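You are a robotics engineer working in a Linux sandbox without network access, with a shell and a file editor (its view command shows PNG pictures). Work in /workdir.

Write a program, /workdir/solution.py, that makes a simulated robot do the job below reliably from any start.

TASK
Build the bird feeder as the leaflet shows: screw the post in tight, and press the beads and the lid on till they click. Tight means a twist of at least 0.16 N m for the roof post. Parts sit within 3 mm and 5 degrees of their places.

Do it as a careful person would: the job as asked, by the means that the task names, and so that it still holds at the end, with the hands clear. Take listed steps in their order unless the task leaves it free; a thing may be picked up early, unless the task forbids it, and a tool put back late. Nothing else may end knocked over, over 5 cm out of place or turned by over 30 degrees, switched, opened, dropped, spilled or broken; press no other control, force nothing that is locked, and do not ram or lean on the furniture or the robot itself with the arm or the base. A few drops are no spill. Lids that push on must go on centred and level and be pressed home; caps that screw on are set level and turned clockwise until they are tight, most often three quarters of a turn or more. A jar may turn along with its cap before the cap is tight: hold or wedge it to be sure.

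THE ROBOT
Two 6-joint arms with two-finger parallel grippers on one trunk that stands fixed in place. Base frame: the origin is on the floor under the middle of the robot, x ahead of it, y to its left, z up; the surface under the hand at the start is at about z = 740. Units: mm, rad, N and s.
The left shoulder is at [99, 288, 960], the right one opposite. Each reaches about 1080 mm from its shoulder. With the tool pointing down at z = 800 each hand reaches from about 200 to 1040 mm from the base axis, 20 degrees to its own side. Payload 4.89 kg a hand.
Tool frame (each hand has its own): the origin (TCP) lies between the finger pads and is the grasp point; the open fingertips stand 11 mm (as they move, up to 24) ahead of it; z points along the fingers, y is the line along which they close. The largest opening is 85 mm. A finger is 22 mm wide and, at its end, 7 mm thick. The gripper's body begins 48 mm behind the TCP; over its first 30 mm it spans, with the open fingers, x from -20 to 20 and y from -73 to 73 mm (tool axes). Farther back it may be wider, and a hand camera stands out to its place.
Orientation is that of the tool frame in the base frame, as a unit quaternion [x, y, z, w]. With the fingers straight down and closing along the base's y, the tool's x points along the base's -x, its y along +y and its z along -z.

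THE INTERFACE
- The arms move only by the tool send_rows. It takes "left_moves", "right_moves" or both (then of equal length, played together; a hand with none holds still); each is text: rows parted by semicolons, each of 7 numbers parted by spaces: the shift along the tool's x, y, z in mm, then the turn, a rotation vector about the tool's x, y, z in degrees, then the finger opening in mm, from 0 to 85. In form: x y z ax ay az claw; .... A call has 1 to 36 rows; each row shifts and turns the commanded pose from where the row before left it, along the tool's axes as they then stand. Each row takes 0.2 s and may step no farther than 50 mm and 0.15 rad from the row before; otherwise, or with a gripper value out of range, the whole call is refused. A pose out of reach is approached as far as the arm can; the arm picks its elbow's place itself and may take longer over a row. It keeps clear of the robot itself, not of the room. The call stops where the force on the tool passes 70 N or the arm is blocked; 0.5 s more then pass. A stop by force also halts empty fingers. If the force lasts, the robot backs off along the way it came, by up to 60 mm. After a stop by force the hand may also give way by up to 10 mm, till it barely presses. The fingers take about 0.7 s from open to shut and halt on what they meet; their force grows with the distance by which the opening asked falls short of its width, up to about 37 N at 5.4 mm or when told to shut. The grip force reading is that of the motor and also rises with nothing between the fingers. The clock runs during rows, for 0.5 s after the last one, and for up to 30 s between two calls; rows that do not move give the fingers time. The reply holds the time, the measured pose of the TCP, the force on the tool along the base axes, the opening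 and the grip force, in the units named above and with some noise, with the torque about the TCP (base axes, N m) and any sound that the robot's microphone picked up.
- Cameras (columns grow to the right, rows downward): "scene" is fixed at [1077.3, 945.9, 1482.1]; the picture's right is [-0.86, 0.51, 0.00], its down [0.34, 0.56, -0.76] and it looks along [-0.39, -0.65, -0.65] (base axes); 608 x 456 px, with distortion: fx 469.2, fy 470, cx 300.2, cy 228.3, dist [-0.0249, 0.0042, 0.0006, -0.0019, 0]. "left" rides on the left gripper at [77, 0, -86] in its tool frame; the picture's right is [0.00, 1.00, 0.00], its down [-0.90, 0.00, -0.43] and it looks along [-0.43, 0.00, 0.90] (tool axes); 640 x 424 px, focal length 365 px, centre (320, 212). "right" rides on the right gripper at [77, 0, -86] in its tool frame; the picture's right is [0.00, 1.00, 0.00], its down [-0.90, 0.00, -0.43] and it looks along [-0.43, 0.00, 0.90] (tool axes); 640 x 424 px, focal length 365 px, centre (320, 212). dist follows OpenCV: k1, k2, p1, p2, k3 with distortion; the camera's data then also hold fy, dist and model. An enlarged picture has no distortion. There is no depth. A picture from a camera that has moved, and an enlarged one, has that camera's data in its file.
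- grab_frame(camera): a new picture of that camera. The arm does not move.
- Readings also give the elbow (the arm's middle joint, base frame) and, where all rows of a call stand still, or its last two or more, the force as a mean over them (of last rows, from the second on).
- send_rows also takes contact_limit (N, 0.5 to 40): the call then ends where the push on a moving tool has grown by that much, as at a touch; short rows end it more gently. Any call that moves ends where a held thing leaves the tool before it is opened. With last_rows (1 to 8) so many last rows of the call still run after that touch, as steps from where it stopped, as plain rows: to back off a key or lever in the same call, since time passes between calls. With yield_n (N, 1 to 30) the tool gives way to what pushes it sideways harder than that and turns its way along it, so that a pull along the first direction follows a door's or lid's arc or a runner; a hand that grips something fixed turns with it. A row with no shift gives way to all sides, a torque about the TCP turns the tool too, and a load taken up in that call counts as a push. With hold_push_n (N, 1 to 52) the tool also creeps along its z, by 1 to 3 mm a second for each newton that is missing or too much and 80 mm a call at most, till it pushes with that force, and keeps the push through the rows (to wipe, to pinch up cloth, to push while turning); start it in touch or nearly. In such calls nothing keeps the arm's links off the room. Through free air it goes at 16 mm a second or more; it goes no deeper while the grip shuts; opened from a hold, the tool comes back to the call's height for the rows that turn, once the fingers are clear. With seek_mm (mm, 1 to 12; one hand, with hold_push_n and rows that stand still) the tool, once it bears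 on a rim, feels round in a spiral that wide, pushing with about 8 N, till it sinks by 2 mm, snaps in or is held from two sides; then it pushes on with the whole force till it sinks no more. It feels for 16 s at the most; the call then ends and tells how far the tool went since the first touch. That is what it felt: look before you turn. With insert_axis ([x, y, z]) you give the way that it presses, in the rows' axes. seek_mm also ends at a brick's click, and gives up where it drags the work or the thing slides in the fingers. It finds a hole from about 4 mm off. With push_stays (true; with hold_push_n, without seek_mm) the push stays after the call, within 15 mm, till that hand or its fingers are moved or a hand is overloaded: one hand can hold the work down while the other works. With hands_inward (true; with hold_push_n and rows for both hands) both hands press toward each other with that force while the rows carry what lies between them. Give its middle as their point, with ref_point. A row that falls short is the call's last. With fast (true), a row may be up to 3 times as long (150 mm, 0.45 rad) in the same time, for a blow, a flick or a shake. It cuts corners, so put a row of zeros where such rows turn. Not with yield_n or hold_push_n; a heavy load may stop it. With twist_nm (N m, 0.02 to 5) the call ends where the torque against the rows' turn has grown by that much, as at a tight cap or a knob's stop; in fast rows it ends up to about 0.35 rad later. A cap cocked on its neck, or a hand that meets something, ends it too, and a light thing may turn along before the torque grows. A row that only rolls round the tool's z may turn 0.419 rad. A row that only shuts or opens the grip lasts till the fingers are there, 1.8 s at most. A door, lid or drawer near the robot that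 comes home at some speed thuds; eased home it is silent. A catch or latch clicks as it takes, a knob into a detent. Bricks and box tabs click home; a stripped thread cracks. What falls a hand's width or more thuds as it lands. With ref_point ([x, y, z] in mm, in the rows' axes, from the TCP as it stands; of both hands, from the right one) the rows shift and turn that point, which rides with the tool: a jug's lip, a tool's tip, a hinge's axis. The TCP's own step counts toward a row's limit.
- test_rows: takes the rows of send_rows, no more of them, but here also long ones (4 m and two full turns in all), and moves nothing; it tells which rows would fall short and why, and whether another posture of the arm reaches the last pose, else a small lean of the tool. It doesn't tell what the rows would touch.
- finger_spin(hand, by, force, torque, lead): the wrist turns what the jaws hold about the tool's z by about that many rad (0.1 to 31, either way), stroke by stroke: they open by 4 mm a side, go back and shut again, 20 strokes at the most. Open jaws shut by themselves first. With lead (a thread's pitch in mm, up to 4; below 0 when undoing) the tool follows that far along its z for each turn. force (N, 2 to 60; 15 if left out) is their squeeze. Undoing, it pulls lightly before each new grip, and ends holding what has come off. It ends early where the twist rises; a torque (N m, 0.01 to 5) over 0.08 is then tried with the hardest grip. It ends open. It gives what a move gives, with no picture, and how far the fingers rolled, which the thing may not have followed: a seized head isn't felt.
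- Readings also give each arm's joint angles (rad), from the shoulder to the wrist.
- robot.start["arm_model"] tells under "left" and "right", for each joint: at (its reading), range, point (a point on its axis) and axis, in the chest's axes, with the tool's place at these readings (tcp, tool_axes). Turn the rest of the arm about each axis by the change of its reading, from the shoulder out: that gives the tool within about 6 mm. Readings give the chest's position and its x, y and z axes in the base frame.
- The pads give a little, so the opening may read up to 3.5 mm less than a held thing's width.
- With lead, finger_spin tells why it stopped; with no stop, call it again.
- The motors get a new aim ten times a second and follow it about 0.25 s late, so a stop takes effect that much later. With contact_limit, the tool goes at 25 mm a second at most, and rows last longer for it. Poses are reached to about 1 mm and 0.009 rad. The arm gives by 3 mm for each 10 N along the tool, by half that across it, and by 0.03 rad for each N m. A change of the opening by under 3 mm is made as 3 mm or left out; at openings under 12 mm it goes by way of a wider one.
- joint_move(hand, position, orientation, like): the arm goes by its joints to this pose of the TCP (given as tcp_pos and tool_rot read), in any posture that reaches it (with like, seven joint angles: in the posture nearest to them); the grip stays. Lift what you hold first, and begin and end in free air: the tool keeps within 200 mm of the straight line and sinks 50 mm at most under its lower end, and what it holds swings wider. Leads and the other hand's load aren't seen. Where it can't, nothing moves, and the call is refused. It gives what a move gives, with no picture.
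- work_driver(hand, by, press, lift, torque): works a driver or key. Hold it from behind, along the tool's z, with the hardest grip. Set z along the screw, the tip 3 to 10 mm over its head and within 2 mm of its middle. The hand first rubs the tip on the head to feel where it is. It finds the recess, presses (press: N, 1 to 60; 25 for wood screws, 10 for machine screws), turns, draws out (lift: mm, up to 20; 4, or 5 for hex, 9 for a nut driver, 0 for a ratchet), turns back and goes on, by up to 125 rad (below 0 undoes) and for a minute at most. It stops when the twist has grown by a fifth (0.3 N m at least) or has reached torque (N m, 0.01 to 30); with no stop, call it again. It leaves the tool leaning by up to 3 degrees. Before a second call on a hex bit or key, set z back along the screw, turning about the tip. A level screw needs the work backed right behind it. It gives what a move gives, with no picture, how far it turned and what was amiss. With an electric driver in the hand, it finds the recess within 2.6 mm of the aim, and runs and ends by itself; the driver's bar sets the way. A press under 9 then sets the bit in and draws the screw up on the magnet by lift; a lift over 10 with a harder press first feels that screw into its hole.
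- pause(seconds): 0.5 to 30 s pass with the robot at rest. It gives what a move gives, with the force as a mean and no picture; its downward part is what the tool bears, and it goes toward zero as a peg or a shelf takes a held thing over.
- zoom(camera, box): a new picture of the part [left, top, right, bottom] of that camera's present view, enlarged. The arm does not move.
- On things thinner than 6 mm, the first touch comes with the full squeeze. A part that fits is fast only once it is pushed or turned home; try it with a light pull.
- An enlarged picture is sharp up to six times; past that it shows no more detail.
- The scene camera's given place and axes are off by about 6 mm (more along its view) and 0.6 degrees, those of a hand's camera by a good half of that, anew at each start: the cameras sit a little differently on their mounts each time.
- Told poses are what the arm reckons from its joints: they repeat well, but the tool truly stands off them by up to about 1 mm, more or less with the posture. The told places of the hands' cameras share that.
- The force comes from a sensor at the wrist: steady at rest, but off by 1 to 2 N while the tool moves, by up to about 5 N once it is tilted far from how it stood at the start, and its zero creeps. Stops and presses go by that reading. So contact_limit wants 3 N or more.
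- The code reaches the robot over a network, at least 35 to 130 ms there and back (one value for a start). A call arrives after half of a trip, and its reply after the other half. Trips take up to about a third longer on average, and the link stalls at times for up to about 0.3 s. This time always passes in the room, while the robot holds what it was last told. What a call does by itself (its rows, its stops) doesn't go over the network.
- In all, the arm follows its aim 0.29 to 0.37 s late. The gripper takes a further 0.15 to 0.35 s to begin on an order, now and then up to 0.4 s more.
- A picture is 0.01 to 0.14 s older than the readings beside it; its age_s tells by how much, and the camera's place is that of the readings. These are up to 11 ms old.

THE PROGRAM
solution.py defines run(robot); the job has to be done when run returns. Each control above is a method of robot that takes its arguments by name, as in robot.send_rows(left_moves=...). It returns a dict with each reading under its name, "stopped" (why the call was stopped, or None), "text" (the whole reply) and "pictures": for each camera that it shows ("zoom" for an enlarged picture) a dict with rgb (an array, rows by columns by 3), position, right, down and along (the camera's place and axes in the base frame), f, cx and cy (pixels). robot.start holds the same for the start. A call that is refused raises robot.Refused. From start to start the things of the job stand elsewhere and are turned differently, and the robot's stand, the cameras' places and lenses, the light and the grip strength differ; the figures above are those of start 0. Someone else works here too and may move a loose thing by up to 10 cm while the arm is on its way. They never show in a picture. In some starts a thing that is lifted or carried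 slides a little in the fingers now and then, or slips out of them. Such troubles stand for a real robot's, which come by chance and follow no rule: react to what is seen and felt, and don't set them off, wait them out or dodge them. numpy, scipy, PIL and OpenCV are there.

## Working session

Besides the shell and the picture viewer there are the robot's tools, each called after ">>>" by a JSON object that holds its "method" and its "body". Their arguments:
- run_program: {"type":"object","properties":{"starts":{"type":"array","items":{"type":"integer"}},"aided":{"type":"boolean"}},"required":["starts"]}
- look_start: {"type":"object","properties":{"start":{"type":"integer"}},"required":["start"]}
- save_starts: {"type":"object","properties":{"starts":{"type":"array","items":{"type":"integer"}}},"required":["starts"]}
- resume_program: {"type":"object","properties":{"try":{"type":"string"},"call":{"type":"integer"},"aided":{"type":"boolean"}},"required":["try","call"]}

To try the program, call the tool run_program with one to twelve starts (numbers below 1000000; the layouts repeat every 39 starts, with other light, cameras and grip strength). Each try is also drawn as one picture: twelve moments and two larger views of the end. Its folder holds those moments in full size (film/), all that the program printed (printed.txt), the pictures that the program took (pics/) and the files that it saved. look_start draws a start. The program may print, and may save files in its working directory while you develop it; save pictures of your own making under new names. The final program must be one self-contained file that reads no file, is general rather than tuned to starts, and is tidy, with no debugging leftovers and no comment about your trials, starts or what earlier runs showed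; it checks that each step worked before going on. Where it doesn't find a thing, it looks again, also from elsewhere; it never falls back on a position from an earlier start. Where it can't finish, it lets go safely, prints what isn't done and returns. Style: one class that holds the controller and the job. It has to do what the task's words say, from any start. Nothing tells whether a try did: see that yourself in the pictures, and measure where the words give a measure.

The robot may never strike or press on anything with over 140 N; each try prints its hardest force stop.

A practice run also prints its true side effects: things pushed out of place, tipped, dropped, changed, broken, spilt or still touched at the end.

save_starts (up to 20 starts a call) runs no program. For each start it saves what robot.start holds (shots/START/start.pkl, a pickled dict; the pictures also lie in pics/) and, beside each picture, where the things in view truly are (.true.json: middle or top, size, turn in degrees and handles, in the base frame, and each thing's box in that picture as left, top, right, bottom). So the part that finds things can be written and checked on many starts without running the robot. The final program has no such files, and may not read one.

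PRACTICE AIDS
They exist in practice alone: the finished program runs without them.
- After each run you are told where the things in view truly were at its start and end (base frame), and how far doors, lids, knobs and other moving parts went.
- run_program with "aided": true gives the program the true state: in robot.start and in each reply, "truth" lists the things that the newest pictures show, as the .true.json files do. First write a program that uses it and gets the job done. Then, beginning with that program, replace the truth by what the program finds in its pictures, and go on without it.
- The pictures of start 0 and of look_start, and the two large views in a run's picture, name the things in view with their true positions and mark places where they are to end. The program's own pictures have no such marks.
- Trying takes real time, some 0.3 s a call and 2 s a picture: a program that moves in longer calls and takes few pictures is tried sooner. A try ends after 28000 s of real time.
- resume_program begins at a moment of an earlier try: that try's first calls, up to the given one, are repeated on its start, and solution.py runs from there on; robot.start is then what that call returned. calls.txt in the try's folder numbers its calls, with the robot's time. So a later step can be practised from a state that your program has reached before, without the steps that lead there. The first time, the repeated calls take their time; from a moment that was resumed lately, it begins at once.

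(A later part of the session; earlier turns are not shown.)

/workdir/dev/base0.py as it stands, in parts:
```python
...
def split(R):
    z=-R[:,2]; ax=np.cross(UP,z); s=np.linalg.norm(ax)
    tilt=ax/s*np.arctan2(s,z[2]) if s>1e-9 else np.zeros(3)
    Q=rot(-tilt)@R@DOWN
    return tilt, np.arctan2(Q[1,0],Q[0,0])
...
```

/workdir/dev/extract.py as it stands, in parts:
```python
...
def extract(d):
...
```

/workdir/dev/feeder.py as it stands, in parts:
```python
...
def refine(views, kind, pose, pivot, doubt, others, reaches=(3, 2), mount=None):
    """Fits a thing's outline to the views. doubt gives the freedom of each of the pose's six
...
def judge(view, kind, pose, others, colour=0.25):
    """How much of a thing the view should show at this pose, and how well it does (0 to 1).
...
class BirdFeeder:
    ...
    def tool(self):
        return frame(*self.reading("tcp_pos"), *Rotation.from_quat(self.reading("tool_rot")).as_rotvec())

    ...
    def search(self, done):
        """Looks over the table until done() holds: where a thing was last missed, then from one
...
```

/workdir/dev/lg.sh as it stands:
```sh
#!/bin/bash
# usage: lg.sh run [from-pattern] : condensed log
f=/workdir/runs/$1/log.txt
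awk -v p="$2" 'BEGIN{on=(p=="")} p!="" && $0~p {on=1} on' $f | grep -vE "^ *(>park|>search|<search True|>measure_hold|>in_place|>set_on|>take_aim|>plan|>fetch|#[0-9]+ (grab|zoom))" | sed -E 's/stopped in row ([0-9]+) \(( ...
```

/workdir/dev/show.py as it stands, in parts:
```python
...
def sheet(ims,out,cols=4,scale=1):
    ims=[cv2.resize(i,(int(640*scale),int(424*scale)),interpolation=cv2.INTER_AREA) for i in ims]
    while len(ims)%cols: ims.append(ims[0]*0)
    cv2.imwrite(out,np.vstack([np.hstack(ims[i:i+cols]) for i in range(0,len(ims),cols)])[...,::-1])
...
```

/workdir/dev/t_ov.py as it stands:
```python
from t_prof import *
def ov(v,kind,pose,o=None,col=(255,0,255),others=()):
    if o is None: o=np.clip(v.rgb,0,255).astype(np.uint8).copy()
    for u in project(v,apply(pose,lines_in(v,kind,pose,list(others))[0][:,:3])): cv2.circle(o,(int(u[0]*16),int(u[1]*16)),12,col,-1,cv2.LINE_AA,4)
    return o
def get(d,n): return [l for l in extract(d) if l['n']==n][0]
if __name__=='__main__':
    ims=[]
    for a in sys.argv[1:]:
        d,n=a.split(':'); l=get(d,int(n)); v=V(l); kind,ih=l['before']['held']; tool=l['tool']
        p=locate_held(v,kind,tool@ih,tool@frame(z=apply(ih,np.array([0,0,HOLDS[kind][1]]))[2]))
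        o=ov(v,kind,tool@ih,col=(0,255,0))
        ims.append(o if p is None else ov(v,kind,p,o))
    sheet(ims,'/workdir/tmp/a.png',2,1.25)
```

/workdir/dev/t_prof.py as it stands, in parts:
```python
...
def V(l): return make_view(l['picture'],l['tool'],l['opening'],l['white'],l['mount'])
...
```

>>> {"method": "run_program", "body": {"starts": [1,3,4,5,6,7,9,10]}}

```text
start 1: the program ran to its end; ended at 882 s after 354 calls; force stops 0; side effects: none; picture: runs/021_start1/film.png
truly, at the start (base frame, mm): feeder board middle [685.0, 145.0, 780.0], turned -135.0 degrees; seed cup middle [692.0, 357.0, 763.0], turned -167.0 degrees; seed cup middle [848.0, 458.0, 763.0], turned -149.0 degrees; thread spool middle [808.0, 89.0, 754.0], turned 112.0 degrees; thread spool middle [597.0, 237.0, 754.0], turned -118.0 degrees; thread spool middle [410.0, -67.0, 754.0], turned -177.0 degrees; thread spool middle [508.0, 226.0, 754.0], turned 124.0 degrees; long rail middle [567.0, 13.0, 746.0], turned -38.0 degrees; long rail middle [541.0, -40.0, 746.0], turned -46.0 degrees; short rail middle [433.0, 3.0, 746.0], turned 136.0 degrees; short rail middle [564.0, -190.0, 746.0], turned -59.0 degrees; roof post middle [528.0, 274.0, 807.0], turned 48.0 degrees; wooden bead middle [873.0, 177.0, 751.0], turned 39.0 degrees; wooden bead middle [445.0, 112.0, 751.0], turned 105.0 degrees; wooden bead middle [848.0, 228.0, 751.0], turned -153.0 degrees; wooden bead middle [322.0, 57.0, 751.0], turned -155.0 degrees
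truly, at the end (base frame, mm): feeder board middle [677.0, 145.0, 780.0], turned -133.0 degrees; seed cup middle [645.0, 110.0, 774.0], turned -154.0 degrees; seed cup middle [709.0, 179.0, 774.0], turned 89.0 degrees; thread spool middle [775.0, 169.0, 772.0], turned 98.0 degrees; thread spool middle [579.0, 120.0, 772.0], turned -125.0 degrees; thread spool middle [658.0, 46.0, 772.0], turned 170.0 degrees; thread spool middle [694.0, 244.0, 772.0], turned 66.0 degrees; long rail middle [636.0, 182.0, 792.0], turned 47.0 degrees; long rail middle [717.0, 107.0, 792.0], turned 47.0 degrees; short rail middle [618.0, 83.0, 804.0], turned 137.0 degrees; short rail middle [734.0, 206.0, 804.0], turned -43.0 degrees; roof post middle [677.0, 145.0, 826.0], turned 41.0 degrees; wooden bead middle [578.0, 120.0, 821.0], turned 12.0 degrees; wooden bead middle [659.0, 45.0, 821.0], turned 160.0 degrees; wooden bead middle [695.0, 244.0, 821.0], turned -168.0 degrees; pot lid middle [677.0, 145.0, 907.0], turned 45.0 degrees
The bird feeder is built.

start 3: the program ran to its end; ended at 988 s after 410 calls; force stops 0; side effects: none; picture: runs/021_start3/film.png
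truly, at the start (base frame, mm): feeder board middle [753.0, 216.0, 780.0], turned -135.0 degrees; seed cup middle [962.0, 463.0, 763.0], turned -106.0 degrees; seed cup middle [995.0, 555.0, 763.0], turned -22.0 degrees; thread spool middle [544.0, 293.0, 754.0], turned -56.0 degrees; thread spool middle [491.0, 98.0, 754.0], turned 44.0 degrees; thread spool middle [424.0, 129.0, 754.0], turned -46.0 degrees; thread spool middle [633.0, 314.0, 754.0], turned 84.0 degrees; long rail middle [664.0, 48.0, 746.0], turned -44.0 degrees; long rail middle [679.0, 97.0, 746.0], turned -47.0 degrees; short rail middle [630.0, -15.0, 746.0], turned 140.0 degrees; short rail middle [458.0, 16.0, 746.0], turned -27.0 degrees; roof post middle [865.0, 159.0, 754.0], turned -70.0 degrees; wooden bead middle [953.0, 307.0, 751.0], turned -32.0 degrees; wooden bead middle [664.0, 348.0, 751.0], turned 39.0 degrees; wooden bead middle [503.0, 202.0, 751.0], turned 88.0 degrees; wooden bead middle [826.0, 437.0, 751.0], turned 72.0 degrees
truly, at the end (base frame, mm): feeder board middle [743.0, 216.0, 780.0], turned -138.0 degrees; seed cup middle [709.0, 185.0, 774.0], turned -108.0 degrees; seed cup middle [778.0, 247.0, 774.0], turned -145.0 degrees; thread spool middle [842.0, 233.0, 772.0], turned -101.0 degrees; thread spool middle [769.0, 314.0, 772.0], turned -9.0 degrees; thread spool middle [643.0, 200.0, 772.0], turned 50.0 degrees; long rail middle [779.0, 176.0, 792.0], turned 42.0 degrees; long rail middle [705.0, 256.0, 792.0], turned 42.0 degrees; short rail middle [680.0, 159.0, 804.0], turned 132.0 degrees; short rail middle [805.0, 274.0, 804.0], turned -48.0 degrees; roof post middle [743.0, 216.0, 826.0], turned 162.0 degrees; wooden bead middle [643.0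, 199.0, 821.0], turned -80.0 degrees; wooden bead middle [717.0, 118.0, 821.0], turned -25.0 degrees; wooden bead middle [768.0, 314.0, 821.0], turned 58.0 degrees; wooden bead middle [843.0, 233.0, 821.0], turned 10.0 degrees; pot lid middle [743.0, 216.0, 907.0], turned -123.0 degrees
The bird feeder is built.

start 4: the program ran to its end; ended at 872 s after 366 calls; force stops 0; side effects: none; picture: runs/021_start4/film.png
truly, at the start (base frame, mm): feeder board middle [723.0, 135.0, 780.0], turned 122.0 degrees; seed cup middle [728.0, 332.0, 763.0], turned 128.0 degrees; seed cup middle [788.0, 298.0, 763.0], turned 44.0 degrees; thread spool middle [478.0, 134.0, 754.0], turned -21.0 degrees; thread spool middle [378.0, 119.0, 754.0], turned -66.0 degrees; thread spool middle [492.0, 3.0, 754.0], turned -36.0 degrees; thread spool middle [416.0, 74.0, 754.0], turned 169.0 degrees; long rail middle [621.0, 30.0, 746.0], turned -36.0 degrees; long rail middle [579.0, -17.0, 746.0], turned -44.0 degrees; short rail middle [386.0, 1.0, 746.0], turned 108.0 degrees; short rail middle [491.0, -146.0, 746.0], turned -12.0 degrees; roof post middle [866.0, 532.0, 754.0], turned -11.0 degrees; wooden bead middle [613.0, 255.0, 751.0], turned -9.0 degrees; wooden bead middle [834.0, 267.0, 751.0], turned -24.0 degrees; wooden bead middle [786.0, 447.0, 751.0], turned -17.0 degrees; wooden bead middle [855.0, 179.0, 751.0], turned -137.0 degrees
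truly, at the end (base frame, mm): feeder board middle [714.0, 139.0, 780.0], turned 121.0 degrees; seed cup middle [738.0, 100.0, 774.0], turned -141.0 degrees; seed cup middle [690.0, 179.0, 774.0], turned 45.0 degrees; thread spool middle [622.0, 184.0, 772.0], turned -5.0 degrees; thread spool middle [717.0, 240.0, 772.0], turned 9.0 degrees; thread spool middle [805.0, 94.0, 772.0], turned -51.0 degrees; thread spool middle [710.0, 37.0, 772.0], turned -98.0 degrees; long rail middle [666.0, 111.0, 792.0], turned -59.0 degrees; long rail middle [761.0, 167.0, 792.0], turned -59.0 degrees; short rail middle [670.0, 212.0, 804.0], turned -149.0 degrees; short rail middle [758.0, 67.0, 804.0], turned 31.0 degrees; roof post middle [714.0, 139.0, 826.0], turned 149.0 degrees; wooden bead middle [623.0, 184.0, 821.0], turned 67.0 degrees; wooden bead middle [805.0, 95.0, 821.0], turned 8.0 degrees; wooden bead middle [710.0, 38.0, 821.0], turned -1.0 degrees; wooden bead middle [717.0, 240.0, 821.0], turned -91.0 degrees
The bird feeder is built.

start 5: the program ran to its end; ended at 883 s after 356 calls; force stops 0; side effects: none; picture: runs/021_start5/film.png
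truly, at the start (base frame, mm): feeder board middle [695.0, 212.0, 780.0], turned -133.0 degrees; seed cup middle [836.0, 552.0, 763.0], turned -127.0 degrees; seed cup middle [775.0, 505.0, 763.0], turned 121.0 degrees; thread spool middle [563.0, 245.0, 754.0], turned -36.0 degrees; thread spool middle [731.0, 88.0, 754.0], turned 68.0 degrees; thread spool middle [547.0, -84.0, 754.0], turned 142.0 degrees; thread spool middle [301.0, 80.0, 754.0], turned -125.0 degrees; long rail middle [524.0, 129.0, 746.0], turned 128.0 degrees; long rail middle [548.0, 39.0, 746.0], turned -45.0 degrees; short rail middle [639.0, -152.0, 746.0], turned 173.0 degrees; short rail middle [408.0, 61.0, 746.0], turned -37.0 degrees; roof post middle [642.0, 462.0, 754.0], turned -179.0 degrees; wooden bead middle [585.0, 374.0, 751.0], turned -96.0 degrees; wooden bead middle [506.0, 276.0, 751.0], turned 89.0 degrees; wooden bead middle [591.0, 312.0, 751.0], turned -70.0 degrees; wooden bead middle [389.0, 227.0, 751.0], turned 151.0 degrees
truly, at the end (base frame, mm): feeder board middle [695.0, 211.0, 780.0], turned -134.0 degrees; seed cup middle [728.0, 244.0, 774.0], turned 114.0 degrees; seed cup middle [663.0, 176.0, 774.0], turned 123.0 degrees; thread spool middle [795.0, 234.0, 772.0], turned -52.0 degrees; thread spool middle [596.0, 187.0, 772.0], turned 87.0 degrees; thread spool middle [714.0, 311.0, 772.0], turned 98.0 degrees; long rail middle [656.0, 249.0, 792.0], turned -133.0 degrees; long rail middle [735.0, 174.0, 792.0], turned 46.0 degrees; short rail middle [754.0, 272.0, 804.0], turned 136.0 degrees; short rail middle [637.0, 149.0, 804.0], turned -44.0 degrees; roof post middle [695.0, 211.0, 826.0], turned 152.0 degrees; wooden bead middle [597.0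, 187.0, 821.0], turned -154.0 degrees; wooden bead middle [794.0, 235.0, 821.0], turned 46.0 degrees; wooden bead middle [677.0, 112.0, 821.0], turned -114.0 degrees; wooden bead middle [714.0, 311.0, 821.0], turned 116.0 degrees; pot lid middle [695.0, 211.0, 907.0], turned 126.0 degrees
The bird feeder is built.

start 6: the program ran to its end; ended at 898 s after 364 calls; force stops 0; side effects: none; picture: runs/021_start6/film.png
truly, at the start (base frame, mm): feeder board middle [718.0, 180.0, 780.0], turned -135.0 degrees; seed cup middle [721.0, 479.0, 763.0], turned -138.0 degrees; seed cup middle [847.0, 555.0, 763.0], turned 175.0 degrees; thread spool middle [666.0, 302.0, 754.0], turned -51.0 degrees; thread spool middle [554.0, -2.0, 754.0], turned -136.0 degrees; thread spool middle [412.0, -47.0, 754.0], turned 129.0 degrees; thread spool middle [464.0, -5.0, 754.0], turned -108.0 degrees; long rail middle [759.0, 52.0, 746.0], turned 51.0 degrees; long rail middle [366.0, 108.0, 746.0], turned -126.0 degrees; short rail middle [557.0, -95.0, 746.0], turned 125.0 degrees; short rail middle [518.0, 123.0, 746.0], turned 85.0 degrees; roof post middle [829.0, 305.0, 754.0], turned -156.0 degrees; wooden bead middle [923.0, 168.0, 751.0], turned 80.0 degrees; wooden bead middle [542.0, 255.0, 751.0], turned 80.0 degrees; wooden bead middle [590.0, 302.0, 751.0], turned 53.0 degrees; wooden bead middle [630.0, 5.0, 751.0], turned -5.0 degrees
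truly, at the end (base frame, mm): feeder board middle [719.0, 182.0, 780.0], turned -134.0 degrees; seed cup middle [686.0, 149.0, 774.0], turned -138.0 degrees; seed cup middle [752.0, 214.0, 774.0], turned 56.0 degrees; thread spool middle [620.0, 160.0, 772.0], turned -66.0 degrees; thread spool middle [818.0, 203.0, 772.0], turned -165.0 degrees; thread spool middle [699.0, 83.0, 772.0], turned 114.0 degrees; thread spool middle [739.0, 280.0, 772.0], turned -143.0 degrees; long rail middle [679.0, 220.0, 792.0], turned 45.0 degrees; long rail middle [759.0, 143.0, 792.0], turned -135.0 degrees; short rail middle [778.0, 242.0, 804.0], turned 135.0 degrees; short rail middle [659.0, 122.0, 804.0], turned 136.0 degrees; roof post middle [719.0, 182.0, 826.0], turned 148.0 degrees; wooden bead middle [739.0, 281.0, 821.0], turned 81.0 degrees; wooden bead middle [620.0, 159.0, 821.0], turned 33.0 degrees; wooden bead middle [699.0, 83.0, 821.0], turned 9.0 degrees; pot lid middle [719.0, 182.0, 908.0], turned 150.0 degrees
The bird feeder is built.

start 7: the program ran to its end; ended at 834 s after 344 calls; force stops 0; side effects: none; picture: runs/021_start7/film.png
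truly, at the start (base frame, mm): feeder board middle [666.0, 148.0, 780.0], turned -26.0 degrees; seed cup middle [689.0, 385.0, 763.0], turned -154.0 degrees; seed cup middle [895.0, 518.0, 763.0], turned 88.0 degrees; thread spool middle [515.0, 84.0, 754.0], turned -118.0 degrees; thread spool middle [313.0, -1.0, 754.0], turned -106.0 degrees; thread spool middle [452.0, 12.0, 754.0], turned -38.0 degrees; thread spool middle [428.0, 79.0, 754.0], turned 72.0 degrees; long rail middle [651.0, -39.0, 746.0], turned -52.0 degrees; long rail middle [614.0, -86.0, 746.0], turned -47.0 degrees; short rail middle [522.0, -118.0, 746.0], turned 135.0 degrees; short rail middle [400.0, -77.0, 746.0], turned -63.0 degrees; roof post middle [581.0, 310.0, 807.0], turned -164.0 degrees; wooden bead middle [759.0, 344.0, 751.0], turned 109.0 degrees; wooden bead middle [470.0, 198.0, 751.0], turned 84.0 degrees; wooden bead middle [402.0, 129.0, 751.0], turned 53.0 degrees; wooden bead middle [475.0, 125.0, 751.0], turned 48.0 degrees
truly, at the end (base frame, mm): feeder board middle [665.0, 147.0, 780.0], turned -25.0 degrees; seed cup middle [623.0, 168.0, 774.0], turned -165.0 degrees; seed cup middle [707.0, 128.0, 774.0], turned -162.0 degrees; thread spool middle [565.0, 134.0, 772.0], turned -76.0 degrees; thread spool middle [718.0, 62.0, 772.0], turned 26.0 degrees; thread spool middle [766.0, 160.0, 772.0], turned 42.0 degrees; thread spool middle [612.0, 233.0, 772.0], turned 18.0 degrees; long rail middle [641.0, 98.0, 792.0], turned -25.0 degrees; long rail middle [689.0, 197.0, 792.0], turned -25.0 degrees; short rail middle [589.0, 183.0, 804.0], turned -116.0 degrees; short rail middle [742.0, 110.0, 804.0], turned 65.0 degrees; roof post middle [665.0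, 147.0, 826.0], turned -165.0 degrees; wooden bead middle [565.0, 134.0, 821.0], turned 173.0 degrees; wooden bead middle [718.0, 61.0, 821.0], turned 133.0 degrees; wooden bead middle [612.0, 234.0, 821.0], turned 128.0 degrees; pot lid middle [665.0, 148.0, 908.0], turned -147.0 degrees
The bird feeder is built.

start 9: the program ran to its end; ended at 1058 s after 519 calls; force stops 0; side effects: none; picture: runs/021_start9/film.png
truly, at the start (base frame, mm): feeder board middle [719.0, 154.0, 780.0], turned 52.0 degrees; seed cup middle [969.0, 452.0, 763.0], turned -80.0 degrees; seed cup middle [809.0, 534.0, 763.0], turned -20.0 degrees; thread spool middle [343.0, -19.0, 754.0], turned 37.0 degrees; thread spool middle [460.0, 182.0, 754.0], turned -56.0 degrees; thread spool middle [648.0, 249.0, 754.0], turned 46.0 degrees; thread spool middle [400.0, 90.0, 754.0], turned 176.0 degrees; long rail middle [539.0, 53.0, 746.0], turned 137.0 degrees; long rail middle [574.0, -59.0, 746.0], turned -47.0 degrees; short rail middle [523.0, -74.0, 746.0], turned -53.0 degrees; short rail middle [589.0, -233.0, 746.0], turned -14.0 degrees; roof post middle [582.0, 256.0, 807.0], turned -50.0 degrees; wooden bead middle [546.0, 104.0, 751.0], turned -44.0 degrees; wooden bead middle [792.0, 456.0, 751.0], turned -83.0 degrees; wooden bead middle [758.0, 403.0, 751.0], turned -150.0 degrees; wooden bead middle [380.0, 11.0, 751.0], turned 37.0 degrees
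truly, at the end (base frame, mm): feeder board middle [703.0, 157.0, 780.0], turned 53.0 degrees; seed cup middle [732.0, 194.0, 774.0], turned 168.0 degrees; seed cup middle [675.0, 120.0, 774.0], turned -11.0 degrees; thread spool middle [696.0, 56.0, 772.0], turned -19.0 degrees; thread spool middle [799.0, 191.0, 772.0], turned -63.0 degrees; thread spool middle [608.0, 122.0, 772.0], turned 61.0 degrees; thread spool middle [711.0, 258.0, 772.0], turned 136.0 degrees; long rail middle [660.0, 190.0, 792.0], turned -127.0 degrees; long rail middle [748.0, 124.0, 792.0], turned 53.0 degrees; short rail middle [653.0, 89.0, 804.0], turned -37.0 degrees; short rail middle [755.0, 224.0, 804.0], turned -37.0 degrees; roof post middle [703.0, 157.0, 826.0], turned -43.0 degrees; wooden bead middle [696.0, 56.0, 821.0], turned -66.0 degrees; wooden bead middle [798.0, 191.0, 821.0], turned -146.0 degrees; wooden bead middle [608.0, 122.0, 821.0], turned 158.0 degrees; wooden bead middle [711.0, 258.0, 821.0], turned 31.0 degrees
The bird feeder is built.

start 10: the program ran to its end; ended at 846 s after 362 calls; force stops 0; side effects: none; picture: runs/021_start10/film.png
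truly, at the start (base frame, mm): feeder board middle [653.0, 178.0, 780.0], turned 49.0 degrees; seed cup middle [713.0, 389.0, 763.0], turned 51.0 degrees; seed cup middle [903.0, 476.0, 763.0], turned 163.0 degrees; thread spool middle [409.0, -46.0, 754.0], turned -2.0 degrees; thread spool middle [464.0, 34.0, 754.0], turned 81.0 degrees; thread spool middle [502.0, 195.0, 754.0], turned -102.0 degrees; thread spool middle [317.0, 36.0, 754.0], turned -174.0 degrees; long rail middle [794.0, 112.0, 746.0], turned -154.0 degrees; long rail middle [649.0, -58.0, 746.0], turned -29.0 degrees; short rail middle [559.0, -146.0, 746.0], turned 138.0 degrees; short rail middle [513.0, 3.0, 746.0], turned 41.0 degrees; roof post middle [806.0, 488.0, 754.0], turned -48.0 degrees; wooden bead middle [499.0, 95.0, 751.0], turned -49.0 degrees; wooden bead middle [609.0, 359.0, 751.0], turned 126.0 degrees; wooden bead middle [833.0, 254.0, 751.0], turned 173.0 degrees; wooden bead middle [566.0, 268.0, 751.0], turned 16.0 degrees
truly, at the end (base frame, mm): feeder board middle [654.0, 179.0, 780.0], turned 49.0 degrees; seed cup middle [624.0, 144.0, 774.0], turned 55.0 degrees; seed cup middle [684.0, 214.0, 774.0], turned 47.0 degrees; thread spool middle [667.0, 280.0, 772.0], turned -28.0 degrees; thread spool middle [750.0, 208.0, 772.0], turned 87.0 degrees; thread spool middle [556.0, 150.0, 772.0], turned -98.0 degrees; thread spool middle [639.0, 79.0, 772.0], turned 175.0 degrees; long rail middle [612.0, 215.0, 792.0], turned -131.0 degrees; long rail middle [696.0, 144.0, 792.0], turned 50.0 degrees; short rail middle [710.0, 244.0, 804.0], turned 139.0 degrees; short rail middle [598.0, 115.0, 804.0], turned -41.0 degrees; roof post middle [654.0, 179.0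, 826.0], turned 155.0 degrees; wooden bead middle [557.0, 151.0, 821.0], turned -90.0 degrees; wooden bead middle [668.0, 279.0, 821.0], turned 132.0 degrees; wooden bead middle [640.0, 79.0, 821.0], turned -10.0 degrees; pot lid middle [654.0, 179.0, 907.0], turned 34.0 degrees
The bird feeder is built.
```

```bash
cd /workdir && ls runs/021_start1 && cat > dev/summ.py <<'E'
import sys,re,glob
for d in sorted(sum((glob.glob(f'/workdir/runs/{a}*') for a in sys.argv[1:]),[])):
    L=open(d+'/log.txt').read().split('\n'); ev=[]; kind=''; n=''; lastT=''
    for l in L:
        s=l.strip()
        m=re.match(r'#(\d+)',s)
        if m: n=m.group(1)
        if s.startswith('>mount_part'): kind=s[12:].split('<')[0]
        m=re.search(r' T(-?[\d.]+) o',s)
        if m: lastT=m.group(1)
        if s.startswith('<screw_in'): ev.append(f'screw#{n} T{lastT} {s.split()[1]}')
        if 'left the tool' in s: ev.append(f'DROP {kind}#{n}')
        elif 'thud' in s or 'crack' in s: ev.append(f'NOISE#{n}')
        if 'seek_mm' in s:
            m=re.search(r'touch: (\[.*?\])',s); ev.append(f'seek {kind}#{n}'+(m.group(1).replace(' ','') if m else '')+('' if 'it sank' in s else ' '+s.split('hand): ')[-1][:40]))
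        elif 'stopped in' in s and 'left the tool' not in s and 'changed by as much' not in s and 'twist' not in s and 'torque' not in s: ev.append(f'STOP#{n} '+s.split('hand): ')[-1][:40])
        m=re.match(r'<(fetch|take_aim|measure_hold|in_place|press_home|set_down|calibrate|search|set_on|screw_in) (False|None)',s)
        if m: ev.append(f'{m.group(1)}={m.group(2)} {kind}#{n}')
        if s.startswith('>rearrange'): ev.append('rearr '+s[11:].split('<')[0]+'#'+n)
        if 'Traceback' in s: ev.append('CRASH')
    print(d.split('/')[-1],L[-2],'|','; '.join(ev),'|',open(d+'/printed.txt').read().strip()[:100])
E
python3 dev/summ.py 021; W=140 dev/lg.sh 021_start9 ">screw_in" | sed -n '1,/<screw_in/p' | cut -c1-130 | awk 'NR%1==0' | tail -42
```

```text
calls.pkl
calls.txt
film
film.png
log.txt
pics
printed.txt
solution.py
states.pkl
021_start1 END cpu 90 | screw#90 T0.27 True; fetch=False cup#99; seek long rail#200[-9.2,-2.1,-1.1] #200 l t534 n2 {'hold_push_n': 10, 'seek; seek long rail#214[-0.8,-0.8,-34.2]; seek bead#260[-3.1,2.4,-0.5]; seek bead#301[-1.5,5.1,0.2]; seek lid#343[4.0,-0.2,-0.1] #343 l t859 n2 {'hold_push_n': 10, 'seek | The bird feeder is built.
021_start10 END cpu 95 | rearr post#25; screw#106 T0.28 True | The bird feeder is built.
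021_start3 END cpu 103 | rearr post#23; fetch=None post#23; fetch=None post#23; rearr post#39; screw#119 T0.27 True; seek long rail#219[-3.2,2.1,-0.5]; seek long rail#233[-1.7,-0.9,-34.1]; seek bead#273[-7.4,1.7,-3.3]; take_aim=False lid#377; set_on=None lid#377 | The bird feeder is built.
021_start4 END cpu 95 | rearr post#27; screw#105 T0.31 True | The bird feeder is built.
021_start5 END cpu 91 | rearr post#29; screw#103 T0.26 True; seek bead#324[-0.4,-1.7,-1.0] | The bird feeder is built.
021_start6 END cpu 89 | rearr post#29; screw#112 T0.3 True; seek lid#354[-0.4,1.9,-1.1] #354 l t876 n2 {'hold_push_n': 10, 'seek | The bird feeder is built.
021_start7 END cpu 82 | screw#91 T0.28 True; seek bead#309[-0.6,-0.4,-0.3]; seek lid#332[-2.2,0.6,-8.6] | The bird feeder is built.
021_start9 END cpu 137 | measure_hold=False post#34; measure_hold=False post#37; measure_hold=False post#40; measure_hold=False post#43; take_aim=False post#44; set_on=None post#44; measure_hold=False post#46; measure_hold=False post#59; measure_hold=False post#62; measure_hold=False post#65; measure_hold=False post#68; take_aim=False post#69; set_on=None post#69; measure_hold=False post#71; measure_hold=False post#87; measure_hold=False post#90; measure_hold=False post#93; measure_hold=False post#96; take_aim=False post#97; set_on=None post#97; measure_hold=False post#99; measure_hold=False post#112; measure_hold=False post#115; measure_hold=False post#118; measure_hold=False post#121; take_aim=False post#122; set_on=None post#122; measure_hold=False post#124; measure_hold=False post#137; measure_hold=False post#140; measure_hold=False post#143; measure_hold=False post#146; take_aim=False post#147; set_on=None post#147; measure_hold=False post#149; measure_hold=False post#162; measure_hold=False post#165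; measure_hold=False post#168; measure_hold=False post#171; take_aim=False post#172; set_on=None post#172; measure_hold=False post#174; screw#251 T0.26 True; seek bead#460[-1.3,0.2,-0.4]; seek bead#484[-2.9,2.0,0.2] | The bird feeder is built.
   #211 l t386 n1  p[719.4, 155.6, 867.8] F[-0.1, -1.9, 0.6] T0.04 o26.8 
   #212 l t388 n4  p[719.3, 155.6, 867.7] F[-1.1, -1.4, 4.0] T0.03 o26.8 
   #213 l t389 n3  p[719.1, 155.5, 867.7] F[-2.0, -0.6, 8.3] T0.03 o26.8 
   #214 l t397 n36 {'twist_nm': 0.08} p[719.4, 155.5, 866.9] F[-1.3, 5.6, 6.9] T0.02 o26.4 
   #215 l t404 n30 {'twist_nm': 0.08} p[718.4, 155.3, 866.7] F[2.9, -2.4, 5.9] T0.04 o26.4 
   #216 l t406 n1  p[718.8, 154.9, 866.4] F[0.0, 0.2, 0.0] T0.0 o38.0 
   #217 l t407 n2  p[717.7, 155.7, 866.6] F[0.3, -0.2, 0.2] T0.0 o38.0 
   #218 l t414 n36  p[720.4, 156.5, 866.5] F[0.2, 0.1, 0.2] T-0.01 o38.0 
   #219 l t416 n5  p[719.4, 157.0, 866.9] F[0.2, 0.1, -0.3] T-0.01 o38.0 
   #220 l t418 n1  p[719.1, 156.3, 865.9] F[0.2, -0.5, 0.5] T0.01 o27.2 
   #221 l t419 n4  p[719.2, 156.3, 865.9] F[-0.8, -0.6, 4.3] T0.03 o27.2 
   #222 l t420 n3  p[719.2, 156.3, 865.9] F[-1.5, -0.4, 6.5] T0.03 o27.2 
   #223 l t429 n36 {'twist_nm': 0.08} p[719.8, 155.3, 865.2] F[2.7, 1.7, 6.5] T0.03 o26.8 
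   #224 l t435 n31 {'twist_nm': 0.08} p[718.7, 155.9, 864.4] F[2.0, -1.7, 6.6] T0.02 o26.8 
   #225 l t437 n1  p[718.8, 155.8, 864.3] F[0.6, 0.1, 0.3] T0.01 o38.4 
   #226 l t438 n2  p[717.7, 156.3, 865.6] F[0.3, 0.1, 0.3] T-0.01 o38.4 
   #227 l t446 n36  p[721.3, 156.9, 865.5] F[0.2, 0.0, 0.1] T0.0 o38.4 
   #228 l t448 n5  p[720.4, 157.0, 865.6] F[0.1, -0.1, 0.1] T-0.01 o38.4 
   #229 l t449 n1  p[719.8, 156.6, 865.8] F[-1.0, -2.5, 1.1] T-0.01 o28.0 
   #230 l t451 n4  p[719.8, 156.6, 865.8] F[-1.2, -3.0, 4.3] T-0.01 o28.0 
   #231 l t452 n3  p[719.8, 156.6, 865.8] F[-1.7, -2.6, 6.5] T0.0 o28.0 
   #232 l t462 n36 {'twist_nm': 0.08} p[720.5, 154.6, 865.2] F[1.2, 4.0, 4.7] T0.04 o28.0 
   #233 l t469 n31 {'twist_nm': 0.08} p[718.8, 155.5, 864.8] F[0.0, -6.3, 5.1] T0.02 o28.0 
   #234 l t470 n1  p[718.8, 155.6, 864.9] F[0.4, -0.3, 0.2] T0.0 o38.4 
   #235 l t471 n2  p[717.8, 157.2, 863.4] F[0.4, -0.1, 0.4] T0.0 o38.4 
   #236 l t479 n36  p[721.5, 155.3, 863.9] F[0.1, -0.3, 0.1] T-0.01 o38.4 
   #237 l t481 n5  p[721.0, 156.7, 863.8] F[0.0, -0.4, 0.2] T0.0 o38.4 
   #238 l t482 n1  p[720.8, 156.3, 864.0] F[-0.9, -2.5, 1.0] T-0.01 o26.8 
   #239 l t484 n4  p[720.7, 156.3, 864.0] F[-2.1, -3.3, 6.5] T-0.03 o27.2 
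   #240 l t489 n36 {'twist_nm': 0.08} p[720.0, 155.1, 864.0] F[0.3, -0.5, 1.2] T-0.09 o26.8 STOP14 the torque grew by the amount a
   #241 l t490 n5  p[720.0, 155.1, 863.9] F[-0.8, 0.4, 6.6] T-0.1 o27.2 
   #242 l t492 n3  p[720.1, 155.1, 863.9] F[-1.6, 0.5, 8.7] T-0.1 o27.2 
   #243 l t492 n2  p[720.0, 155.1, 863.9] F[-1.9, 0.8, 10.9] T0.13 o27.2 
   #244 l t494 n2  p[720.0, 155.1, 863.9] F[-2.2, 0.4, 10.6] T0.14 o27.2 
   #245 l t495 n2  p[719.9, 155.1, 863.9] F[-1.7, 0.5, 10.6] T0.17 o27.2 
   #246 l t496 n2  p[719.9, 155.0, 863.7] F[-1.0, 0.7, 7.8] T0.17 o27.2 
   #247 l t497 n2  p[719.8, 155.0, 863.7] F[-1.6, 0.1, 8.9] T0.15 o26.8 
   #248 l t498 n2  p[719.8, 155.0, 863.5] F[-0.9, 0.2, 9.2] T0.2 o26.8 
   #249 l t499 n2  p[719.9, 154.9, 863.3] F[-1.1, 0.2, 8.4] T0.21 o26.8 
   #250 l t500 n2  p[719.9, 154.9, 863.3] F[-0.7, 0.4, 8.4] T0.25 o26.8 
   #251 l t501 n2  p[719.8, 154.9, 863.1] F[-0.9, 0.2, 8.7] T0.26 o26.8 
  <screw_in True 
```

```bash
cd /workdir && for r in 1:200 1:260 1:301 1:343 3:219 3:273 5:324 6:354 7:309 9:460 9:484; do s=${r%:*}; n=${r#*:}; echo "== $r"; W=330 dev/lg.sh 021_start$s | grep -B7 -A3 "#$n " | grep -E "measure_hold|contact_limit|seek|set_on|#$((n+1)) " | sed -E "s/\{'hold_push_n.*\]\}/SEEK/; s/; the commanded.*//; s/\{'contact_limit': 4\}//" | cut -c1-230; done; W=150 dev/lg.sh 021_start9 | grep -E "<take_aim|<in_place" | awk '{print $3,$4,$6}' | uniq | tr '\n' ';'
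```

```text
== 1:200
    <measure_hold True long rail d[-0.07, 0.04, 0.51] rot[0.0, -0.7, 0.0]
   #199 l t515 n24  p[676.5, 215.5, 825.3] F[-0.3, -0.6, -0.7] T0.0 o17.9 STOP15 touch
   #200 l t534 n2 SEEK p[667.2, 213.6, 814.1] F[5.0, -7.0, 7.7] T0.2 o17.9 the left tool went since the first touch: [-9.2, -2.1, -1.1]
  <set_on <0.0 55.0 46.0 y0.0 t0.0> 
  #201 l t535 n1  p[667.3, 213.5, 814.2] F[-0.1, -0.8, -0.1] T-0.02 o27.6 
== 1:260
    <measure_hold True bead d[0.36, 0.02, 0.28] rot[-0.0, -0.0, -0.0]
   #259 l t656 n16  p[653.9, 43.4, 846.3] F[-0.4, -0.3, 0.1] T-0.01 o21.6 STOP7 touch
   #260 l t666 n2 SEEK p[650.9, 45.7, 839.2] F[-0.3, -1.3, 0.6] T0.0 o21.6 the left tool went since the first touch: [-3.1, 2.4, -0.5] | STOP2 it sank and bears again, or is held from two sides
  <set_on <-85.0 -55.0 70.0 y-90.0 t0.0> 
  #261 l t667 n1  p[650.8, 45.7, 839.2] F[-0.4, -0.9, -0.7] T-0.01 o32.0 
== 1:301
    <measure_hold True bead d[0.24, 0.06, 0.18] rot[0.0, 0.0, 0.0]
   #300 l t746 n16  p[772.4, 164.1, 844.5] F[-0.7, -0.4, 0.0] T-0.01 o22.0 STOP8 touch
   #301 l t753 n2 SEEK p[771.1, 169.1, 838.0] F[1.0, 1.4, 0.9] T-0.01 o22.0 the left tool went since the first touch: [-1.5, 5.1, 0.2] | STOP2 it sank and bears again, or is held from two sides
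  <set_on <85.0 -55.0 70.0 y-90.0 t0.0> 
  #302 l t754 n1  p[770.0, 168.0, 838.2] F[-0.3, -0.7, -0.2] T-0.02 o31.6 
== 1:343
    <measure_hold True lid d[0.62, 0.1, 2.4] rot[0.0, 0.3, 0.0]
   #342 l t841 n16  p[670.4, 145.7, 943.7] F[0.3, 1.0, -1.9] T0.01 o29.2 STOP9 touch
   #343 l t859 n2 SEEK p[674.4, 145.4, 937.5] F[-2.3, -0.3, 5.3] T-0.12 o29.2 the left tool went since the first touch: [4.0, -0.2, -0.1]
  <set_on <0.0 0.0 143.0 y-60.0 t0.0> 
  #344 l t860 n1  p[674.1, 145.3, 937.6] F[-0.8, -0.7, -0.3] T0.0 o40.4 
== 3:219
    <measure_hold True long rail d[0.27, -0.05, 0.75] rot[-0.0, -0.7, -0.0]
   #218 l t572 n24  p[747.7, 286.3, 847.3] F[-0.9, -0.6, -1.6] T0.02 o18.0 STOP8 touch
   #219 l t583 n2 SEEK p[744.5, 288.4, 814.8] F[-1.0, 0.2, -1.1] T0.01 o18.0 the left tool went since the first touch: [-3.2, 2.1, -0.5] | STOP2 it sank and bears again, or is held from two sides
  <set_on <0.0 55.0 46.0 y0.0 t0.0> 
  #220 l t585 n1  p[744.5, 288.1, 814.8] F[-1.0, -0.1, -1.4] T0.03 o28.1 
== 3:273
    <measure_hold True bead d[0.36, -0.32, 0.27] rot[-0.0, -0.0, -0.0]
   #272 l t697 n16  p[729.4, 119.8, 845.2] F[-1.1, 0.2, -0.3] T0.02 o22.0 STOP9 touch
   #273 l t711 n2 SEEK p[721.7, 121.4, 835.5] F[-0.2, -0.8, 0.4] T0.0 o21.5 the left tool went since the first touch: [-7.4, 1.7, -3.3] | STOP2 it sank and bears again, or is held from two sides
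  <set_on <-85.0 -55.0 70.0 y-90.0 t0.0> 
  #274 l t712 n1  p[721.7, 121.2, 835.5] F[-0.6, -0.6, -0.5] T0.0 o31.9 
== 5:324
    <measure_hold True bead d[0.01, 0.08, 0.01] rot[-0.0, -0.0, -0.0]
   #323 l t806 n16  p[715.6, 311.8, 845.0] F[-0.5, -0.7, 0.6] T-0.01 o21.2 STOP7 touch
   #324 l t814 n2 SEEK p[715.3, 309.9, 837.6] F[-0.5, -3.5, 1.6] T0.02 o21.6 the left tool went since the first touch: [-0.4, -1.7, -1.0] | STOP2 it sank and bears again, or is held from two sides
  <set_on <85.0 55.0 70.0 y-90.0 t0.0> 
  #325 l t816 n1  p[715.3, 310.0, 837.6] F[0.5, -0.1, 0.4] T0.01 o32.0 
== 6:354
   #353 l t858 n16  p[716.9, 180.6, 942.7] F[-0.3, 0.0, -2.2] T-0.01 o29.6 STOP7 touch
   #354 l t876 n2 SEEK p[716.5, 182.7, 935.1] F[-0.3, -1.4, 3.6] T-0.02 o29.6 the left tool went since the first touch: [-0.4, 1.9, -1.1]
  <set_on <0.0 0.0 143.0 y-60.0 t0.0> 
  #355 l t878 n1  p[716.4, 182.7, 935.2] F[-0.1, 0.1, -0.5] T-0.01 o40.4 heard: snap
== 7:309
    <measure_hold True bead d[0.28, -0.16, 0.22] rot[-0.0, 0.0, -0.0]
   #308 l t752 n16  p[718.1, 60.8, 844.1] F[0.2, 1.3, 0.4] T-0.01 o21.6 STOP8 touch
   #309 l t760 n2 SEEK p[717.3, 60.5, 837.3] F[2.3, 0.1, 0.3] T-0.01 o21.6 the left tool went since the first touch: [-0.6, -0.4, -0.3] | STOP2 it sank and bears again, or is held from two sides
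  <set_on <-85.0 55.0 70.0 y-90.0 t0.0> 
  #310 l t761 n1  p[716.8, 60.2, 837.0] F[0.4, 0.7, -0.4] T-0.02 o32.0 
== 9:460
    <measure_hold True bead d[1.18, 0.01, -0.47] rot[0.0, 0.0, 0.0]
   #459 l t932 n16  p[801.5, 188.4, 844.8] F[-0.5, 0.1, 0.4] T0.02 o21.6 STOP8 touch
   #460 l t938 n2 SEEK p[800.3, 188.7, 837.7] F[-1.4, 1.8, 0.9] T0.0 o21.2 the left tool went since the first touch: [-1.3, 0.2, -0.4] | STOP2 it sank and bears again, or is held from two sides
  <set_on <85.0 -55.0 70.0 y-90.0 t0.0> 
  #461 l t939 n1  p[801.1, 188.3, 837.8] F[0.3, 0.2, 0.0] T0.01 o32.0 
== 9:484
    <measure_hold True bead d[-0.15, -0.13, -0.12] rot[-0.0, 0.0, -0.0]
   #483 l t983 n16  p[713.1, 256.8, 844.6] F[0.3, -0.2, -0.1] T0.01 o21.6 STOP8 touch
   #484 l t990 n2 SEEK p[710.1, 258.6, 838.6] F[0.2, 0.3, 0.2] T-0.01 o21.6 the left tool went since the first touch: [-2.9, 2.0, 0.2] | STOP2 it sank and bears again, or is held from two sides
  <set_on <85.0 55.0 70.0 y-90.0 t0.0> 
  #485 l t991 n1  p[710.1, 258.5, 838.6] F[0.2, 0.2, -0.2] T0.0 o32.0 
board<718.8 154.7 y51.7;board<718.7 154.3 y51.7;board<718.6 154.3 y51.7;board<718.8 154.7 y51.7;board<718.7 154.4 y51.7;board<718.8 154.5 y51.7;board<718.9 154.6 y51.7;board<719.9 156.5 y50.8;board<704.9 155.6 y52.3;board<704.7 155.9 y52.3;board<705.3 155.5 y52.3;board<705.1 155.4 y52.3;board<704.8 155.8 y52.2;board<705.3 155.6 y52.1;board<705.1 155.3 y52.3;board<705.4 155.6 y52.3;board<705.5 155.8 y52.3;board<704.8 155.4 y52.2;board<704.7 155.5 y52.3;board<705.2 155.6 y52.2;board<705.3 155.8 y52.2;board<705.3 155.6 y52.2;board<705.4 155.6 y52.3;board<705.0 155.7 y52.3;board<705.0 155.5 y52.2;board<705.3 155.6 y52.3;board<705.1 155.7 y52.3;board<705.0 155.5 y52.2;board<705.1 155.5 y52.3;board<705.1 155.8 y52.3;board<705.2 155.7 y52.3;board<705.4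 155.4 y52.3;board<704.9 155.9 y52.2;board<704.9 156.0 y52.4;board<703.8 157.3 y53.0;board<702.9 156.6 y53.1;
```

```bash
cd /workdir/dev && python3 t_ov.py 021_start9:34 021_start9:59 021_start9:112 021_start9:187; W=150 ./lg.sh 021_start9 | sed -n '/mount_part post/,$p' | head -24;  W=150 ./lg.sh 021_start3 "do_step lid" | head -24
```

```text
 >mount_part post<578.3 257.1 740.0 y0.0 t0.0>
   <plan [<578.3 257.1 740.0 y0.0 t0.0>,<-0.0 0.0 107.6 y0.0 t0.0>] 
   #28 l t79 n17  p[578.2, 256.7, 903.4] F[0.4, -0.2, -0.2] T0.0 o38.0 
   #30 l t84 n12 {'contact_limit': 6} p[582.8, 256.9, 846.8] F[0.0, 0.1, 0.6] T0.01 o38.0 
   #31 l t85 n1  p[582.7, 256.3, 847.4] F[0.0, 0.5, 0.7] T0.0 o26.4 
   #32 l t86 n4  p[582.6, 257.1, 902.2] F[-0.1, 0.0, -0.9] T-0.01 o26.0 
  <fetch True 
    #33 l t89 n10  p[719.1, 154.5, 888.0] F[0.1, 0.2, -0.2] T0.01 o26.0 
    <measure_hold False post d[0.0, 0.0, 0.0] rot[0.0, 0.0, 0.0]
    #36 l t92 n6  p[719.0, 154.5, 889.0] F[-0.1, 0.1, -0.1] T0.0 o26.0 
    <measure_hold False post d[0.0, 0.0, 0.0] rot[0.0, 0.0, 0.0]
    #39 l t95 n6  p[719.8, 154.3, 889.1] F[0.0, 0.3, -0.4] T-0.01 o26.0 
    <measure_hold False post d[0.0, 0.0, 0.0] rot[0.0, 0.0, 0.0]
    #42 l t98 n6  p[719.0, 154.3, 888.7] F[-0.1, -0.3, -0.5] T0.0 o26.0 
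    <measure_hold False post d[0.0, 0.0, 0.0] rot[0.0, 0.0, 0.0]
   <take_aim False board<718.8 154.7 740.0 y51.7 t0.0>
  <set_on None 
 <mount_part False 
 >put_away
  >set_down [8]
   #45 l t103 n17  p[448.2, 32.3, 901.8] F[-0.1, 0.2, -1.0] T-0.01 o26.0 
   <measure_hold False post d[0.0, 0.0, 0.0] rot[0.0, 0.0, 0.0]
   #48 l t107 n7  p[448.4, 33.0, 852.5] F[-0.2, 0.0, -0.2] T0.01 o26.0 
   #49 l t109 n16 {'contact_limit': 3} p[448.1, 33.0, 847.6] F[0.3, 0.0, 0.6] T0.01 o26.0 STOP9 touch
>do_step lid
 >mount_part lid<1087.1 370.0 740.0 y0.0 t0.0>
   <plan [<1087.1 370.0 740.0 y0.0 t0.0>,<-7.4 0.0 50.5 y0.0 t35.0>] 
   #353 l t879 n16  p[1079.8, 370.5, 845.1] F[0.8, -0.7, 2.6] T0.05 o40.0 
   #355 l t883 n11 {'contact_limit': 6} p[1079.8, 370.6, 790.9] F[0.5, -1.4, 2.2] T0.12 o40.0 
   #356 l t885 n1  p[1079.7, 370.6, 790.9] F[1.1, -1.2, 2.2] T0.11 o29.6 
   #357 l t886 n4  p[1080.0, 370.6, 845.5] F[0.9, -1.2, 0.3] T0.09 o29.6 
  <fetch True 
    #358 l t892 n19  p[733.6, 216.3, 954.1] F[0.4, -1.2, 1.3] T0.09 o29.6 
    <measure_hold True lid d[-0.34, 0.01, 1.59] rot[-0.0, -0.3, -0.0]
    >overlook [741.45, 216.73, 740.0]
     #361 l t896 n13  p[595.8, 260.6, 1082.8] F[0.1, -0.7, -0.7] T0.01 o29.6 
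    #363 l t900 n12  p[733.8, 217.6, 956.4] F[0.4, -1.4, 1.2] T0.11 o29.6 
    <measure_hold True lid d[-0.16, -0.05, 0.01] rot[-0.0, -0.2, -0.0]
    >overlook [741.45, 216.73, 740.0]
     #366 l t904 n12  p[594.3, 260.0, 1082.9] F[0.0, -0.5, -0.3] T0.01 o29.6 
    #368 l t908 n12  p[733.9, 217.4, 957.3] F[0.4, -0.8, 1.8] T0.07 o29.6 
    <measure_hold True lid d[-0.09, -0.07, 0.11] rot[0.0, -0.2, 0.0]
    >overlook [741.45, 216.73, 740.0]
     #371 l t912 n12  p[594.7, 260.7, 1082.4] F[-0.4, -0.3, -0.7] T0.01 o29.6 
    #373 l t916 n12  p[732.7, 217.3, 956.4] F[0.4, -0.9, 1.4] T0.07 o29.6 
    <measure_hold True lid d[-0.05, 0.06, -0.1] rot[-0.0, 0.1, -0.0]
    >overlook [741.45, 216.73, 740.0]
     #376 l t921 n12  p[595.9, 260.2, 1083.5] F[0.0, -0.4, -0.8] T0.01 o29.6 Traceback (most recent call last):
  File "/workdir/dev/t_ov.py", line 10, in <module>
    d,n=a.split(':'); l=get(d,int(n)); v=V(l); kind,ih=l['before']['held']; tool=l['tool']
                        ~~~^^^^^^^^^^
  File "/workdir/dev/t_ov.py", line 6, in get
    def get(d,n): return [l for l in extract(d) if l['n']==n][0]
                         ~~~~~~~~~~~~~~~~~~~~~~~~~~~~~~~~~~~~^^^
IndexError: list index out of range
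```

```bash
cd /workdir/dev && python3 - <<'E'
from t_ov import *
L=[l for l in extract('021_start9') if l['by']=='measure_hold' and l['before']['held'][0]=='post']
print([l['n'] for l in L])
ims=[]
for l in (L[0],L[5],L[15],L[-1]):
    v=V(l); kind,ih=l['before']['held']; tool=l['tool']
    p=refine([v],kind,tool@ih,tool,[2,.5,0,.005,.05,0],[],(5,3,2))[0]
    print(judge(v,kind,p,[]),judge(v,kind,p,[],0),l['opening'])
    ims.append(ov(v,kind,p))
sheet(ims,'/workdir/tmp/a.png',2,1.1)
E
grep -A2 "contact_limit': 6" ../runs/021_start*/log.txt | grep -E " n1 .* o2[6-8]\.[0-9]" | awk -F'[-:]' '{print $1}' | uniq -c | head -3
```

```text
[34, 37, 40, 43, 46, 59, 62, 65, 68, 71, 87, 90, 93, 96, 99, 112, 115, 118, 121, 124, 137, 140, 143, 146, 149, 162, 165, 168, 171, 174, 190]
(np.float64(0.7166666666666667), np.float64(0.2880054146616724)) (np.float64(0.7166666666666667), np.float64(0.2880054146616724)) 26.0
(np.float64(0.75), np.float64(0.3424181204314466)) (np.float64(0.75), np.float64(0.3424181204314466)) 26.0
(np.float64(0.75), np.float64(0.41060514193412534)) (np.float64(0.75), np.float64(0.41060514193412534)) 26.0
(np.float64(0.725), np.float64(0.45387684911027626)) (np.float64(0.725), np.float64(0.45387684911027626)) 25.6
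      3 ../runs/021_start1/log.txt
      4 ../runs/021_start10/log.txt
      3 ../runs/021_start3/log.txt
```

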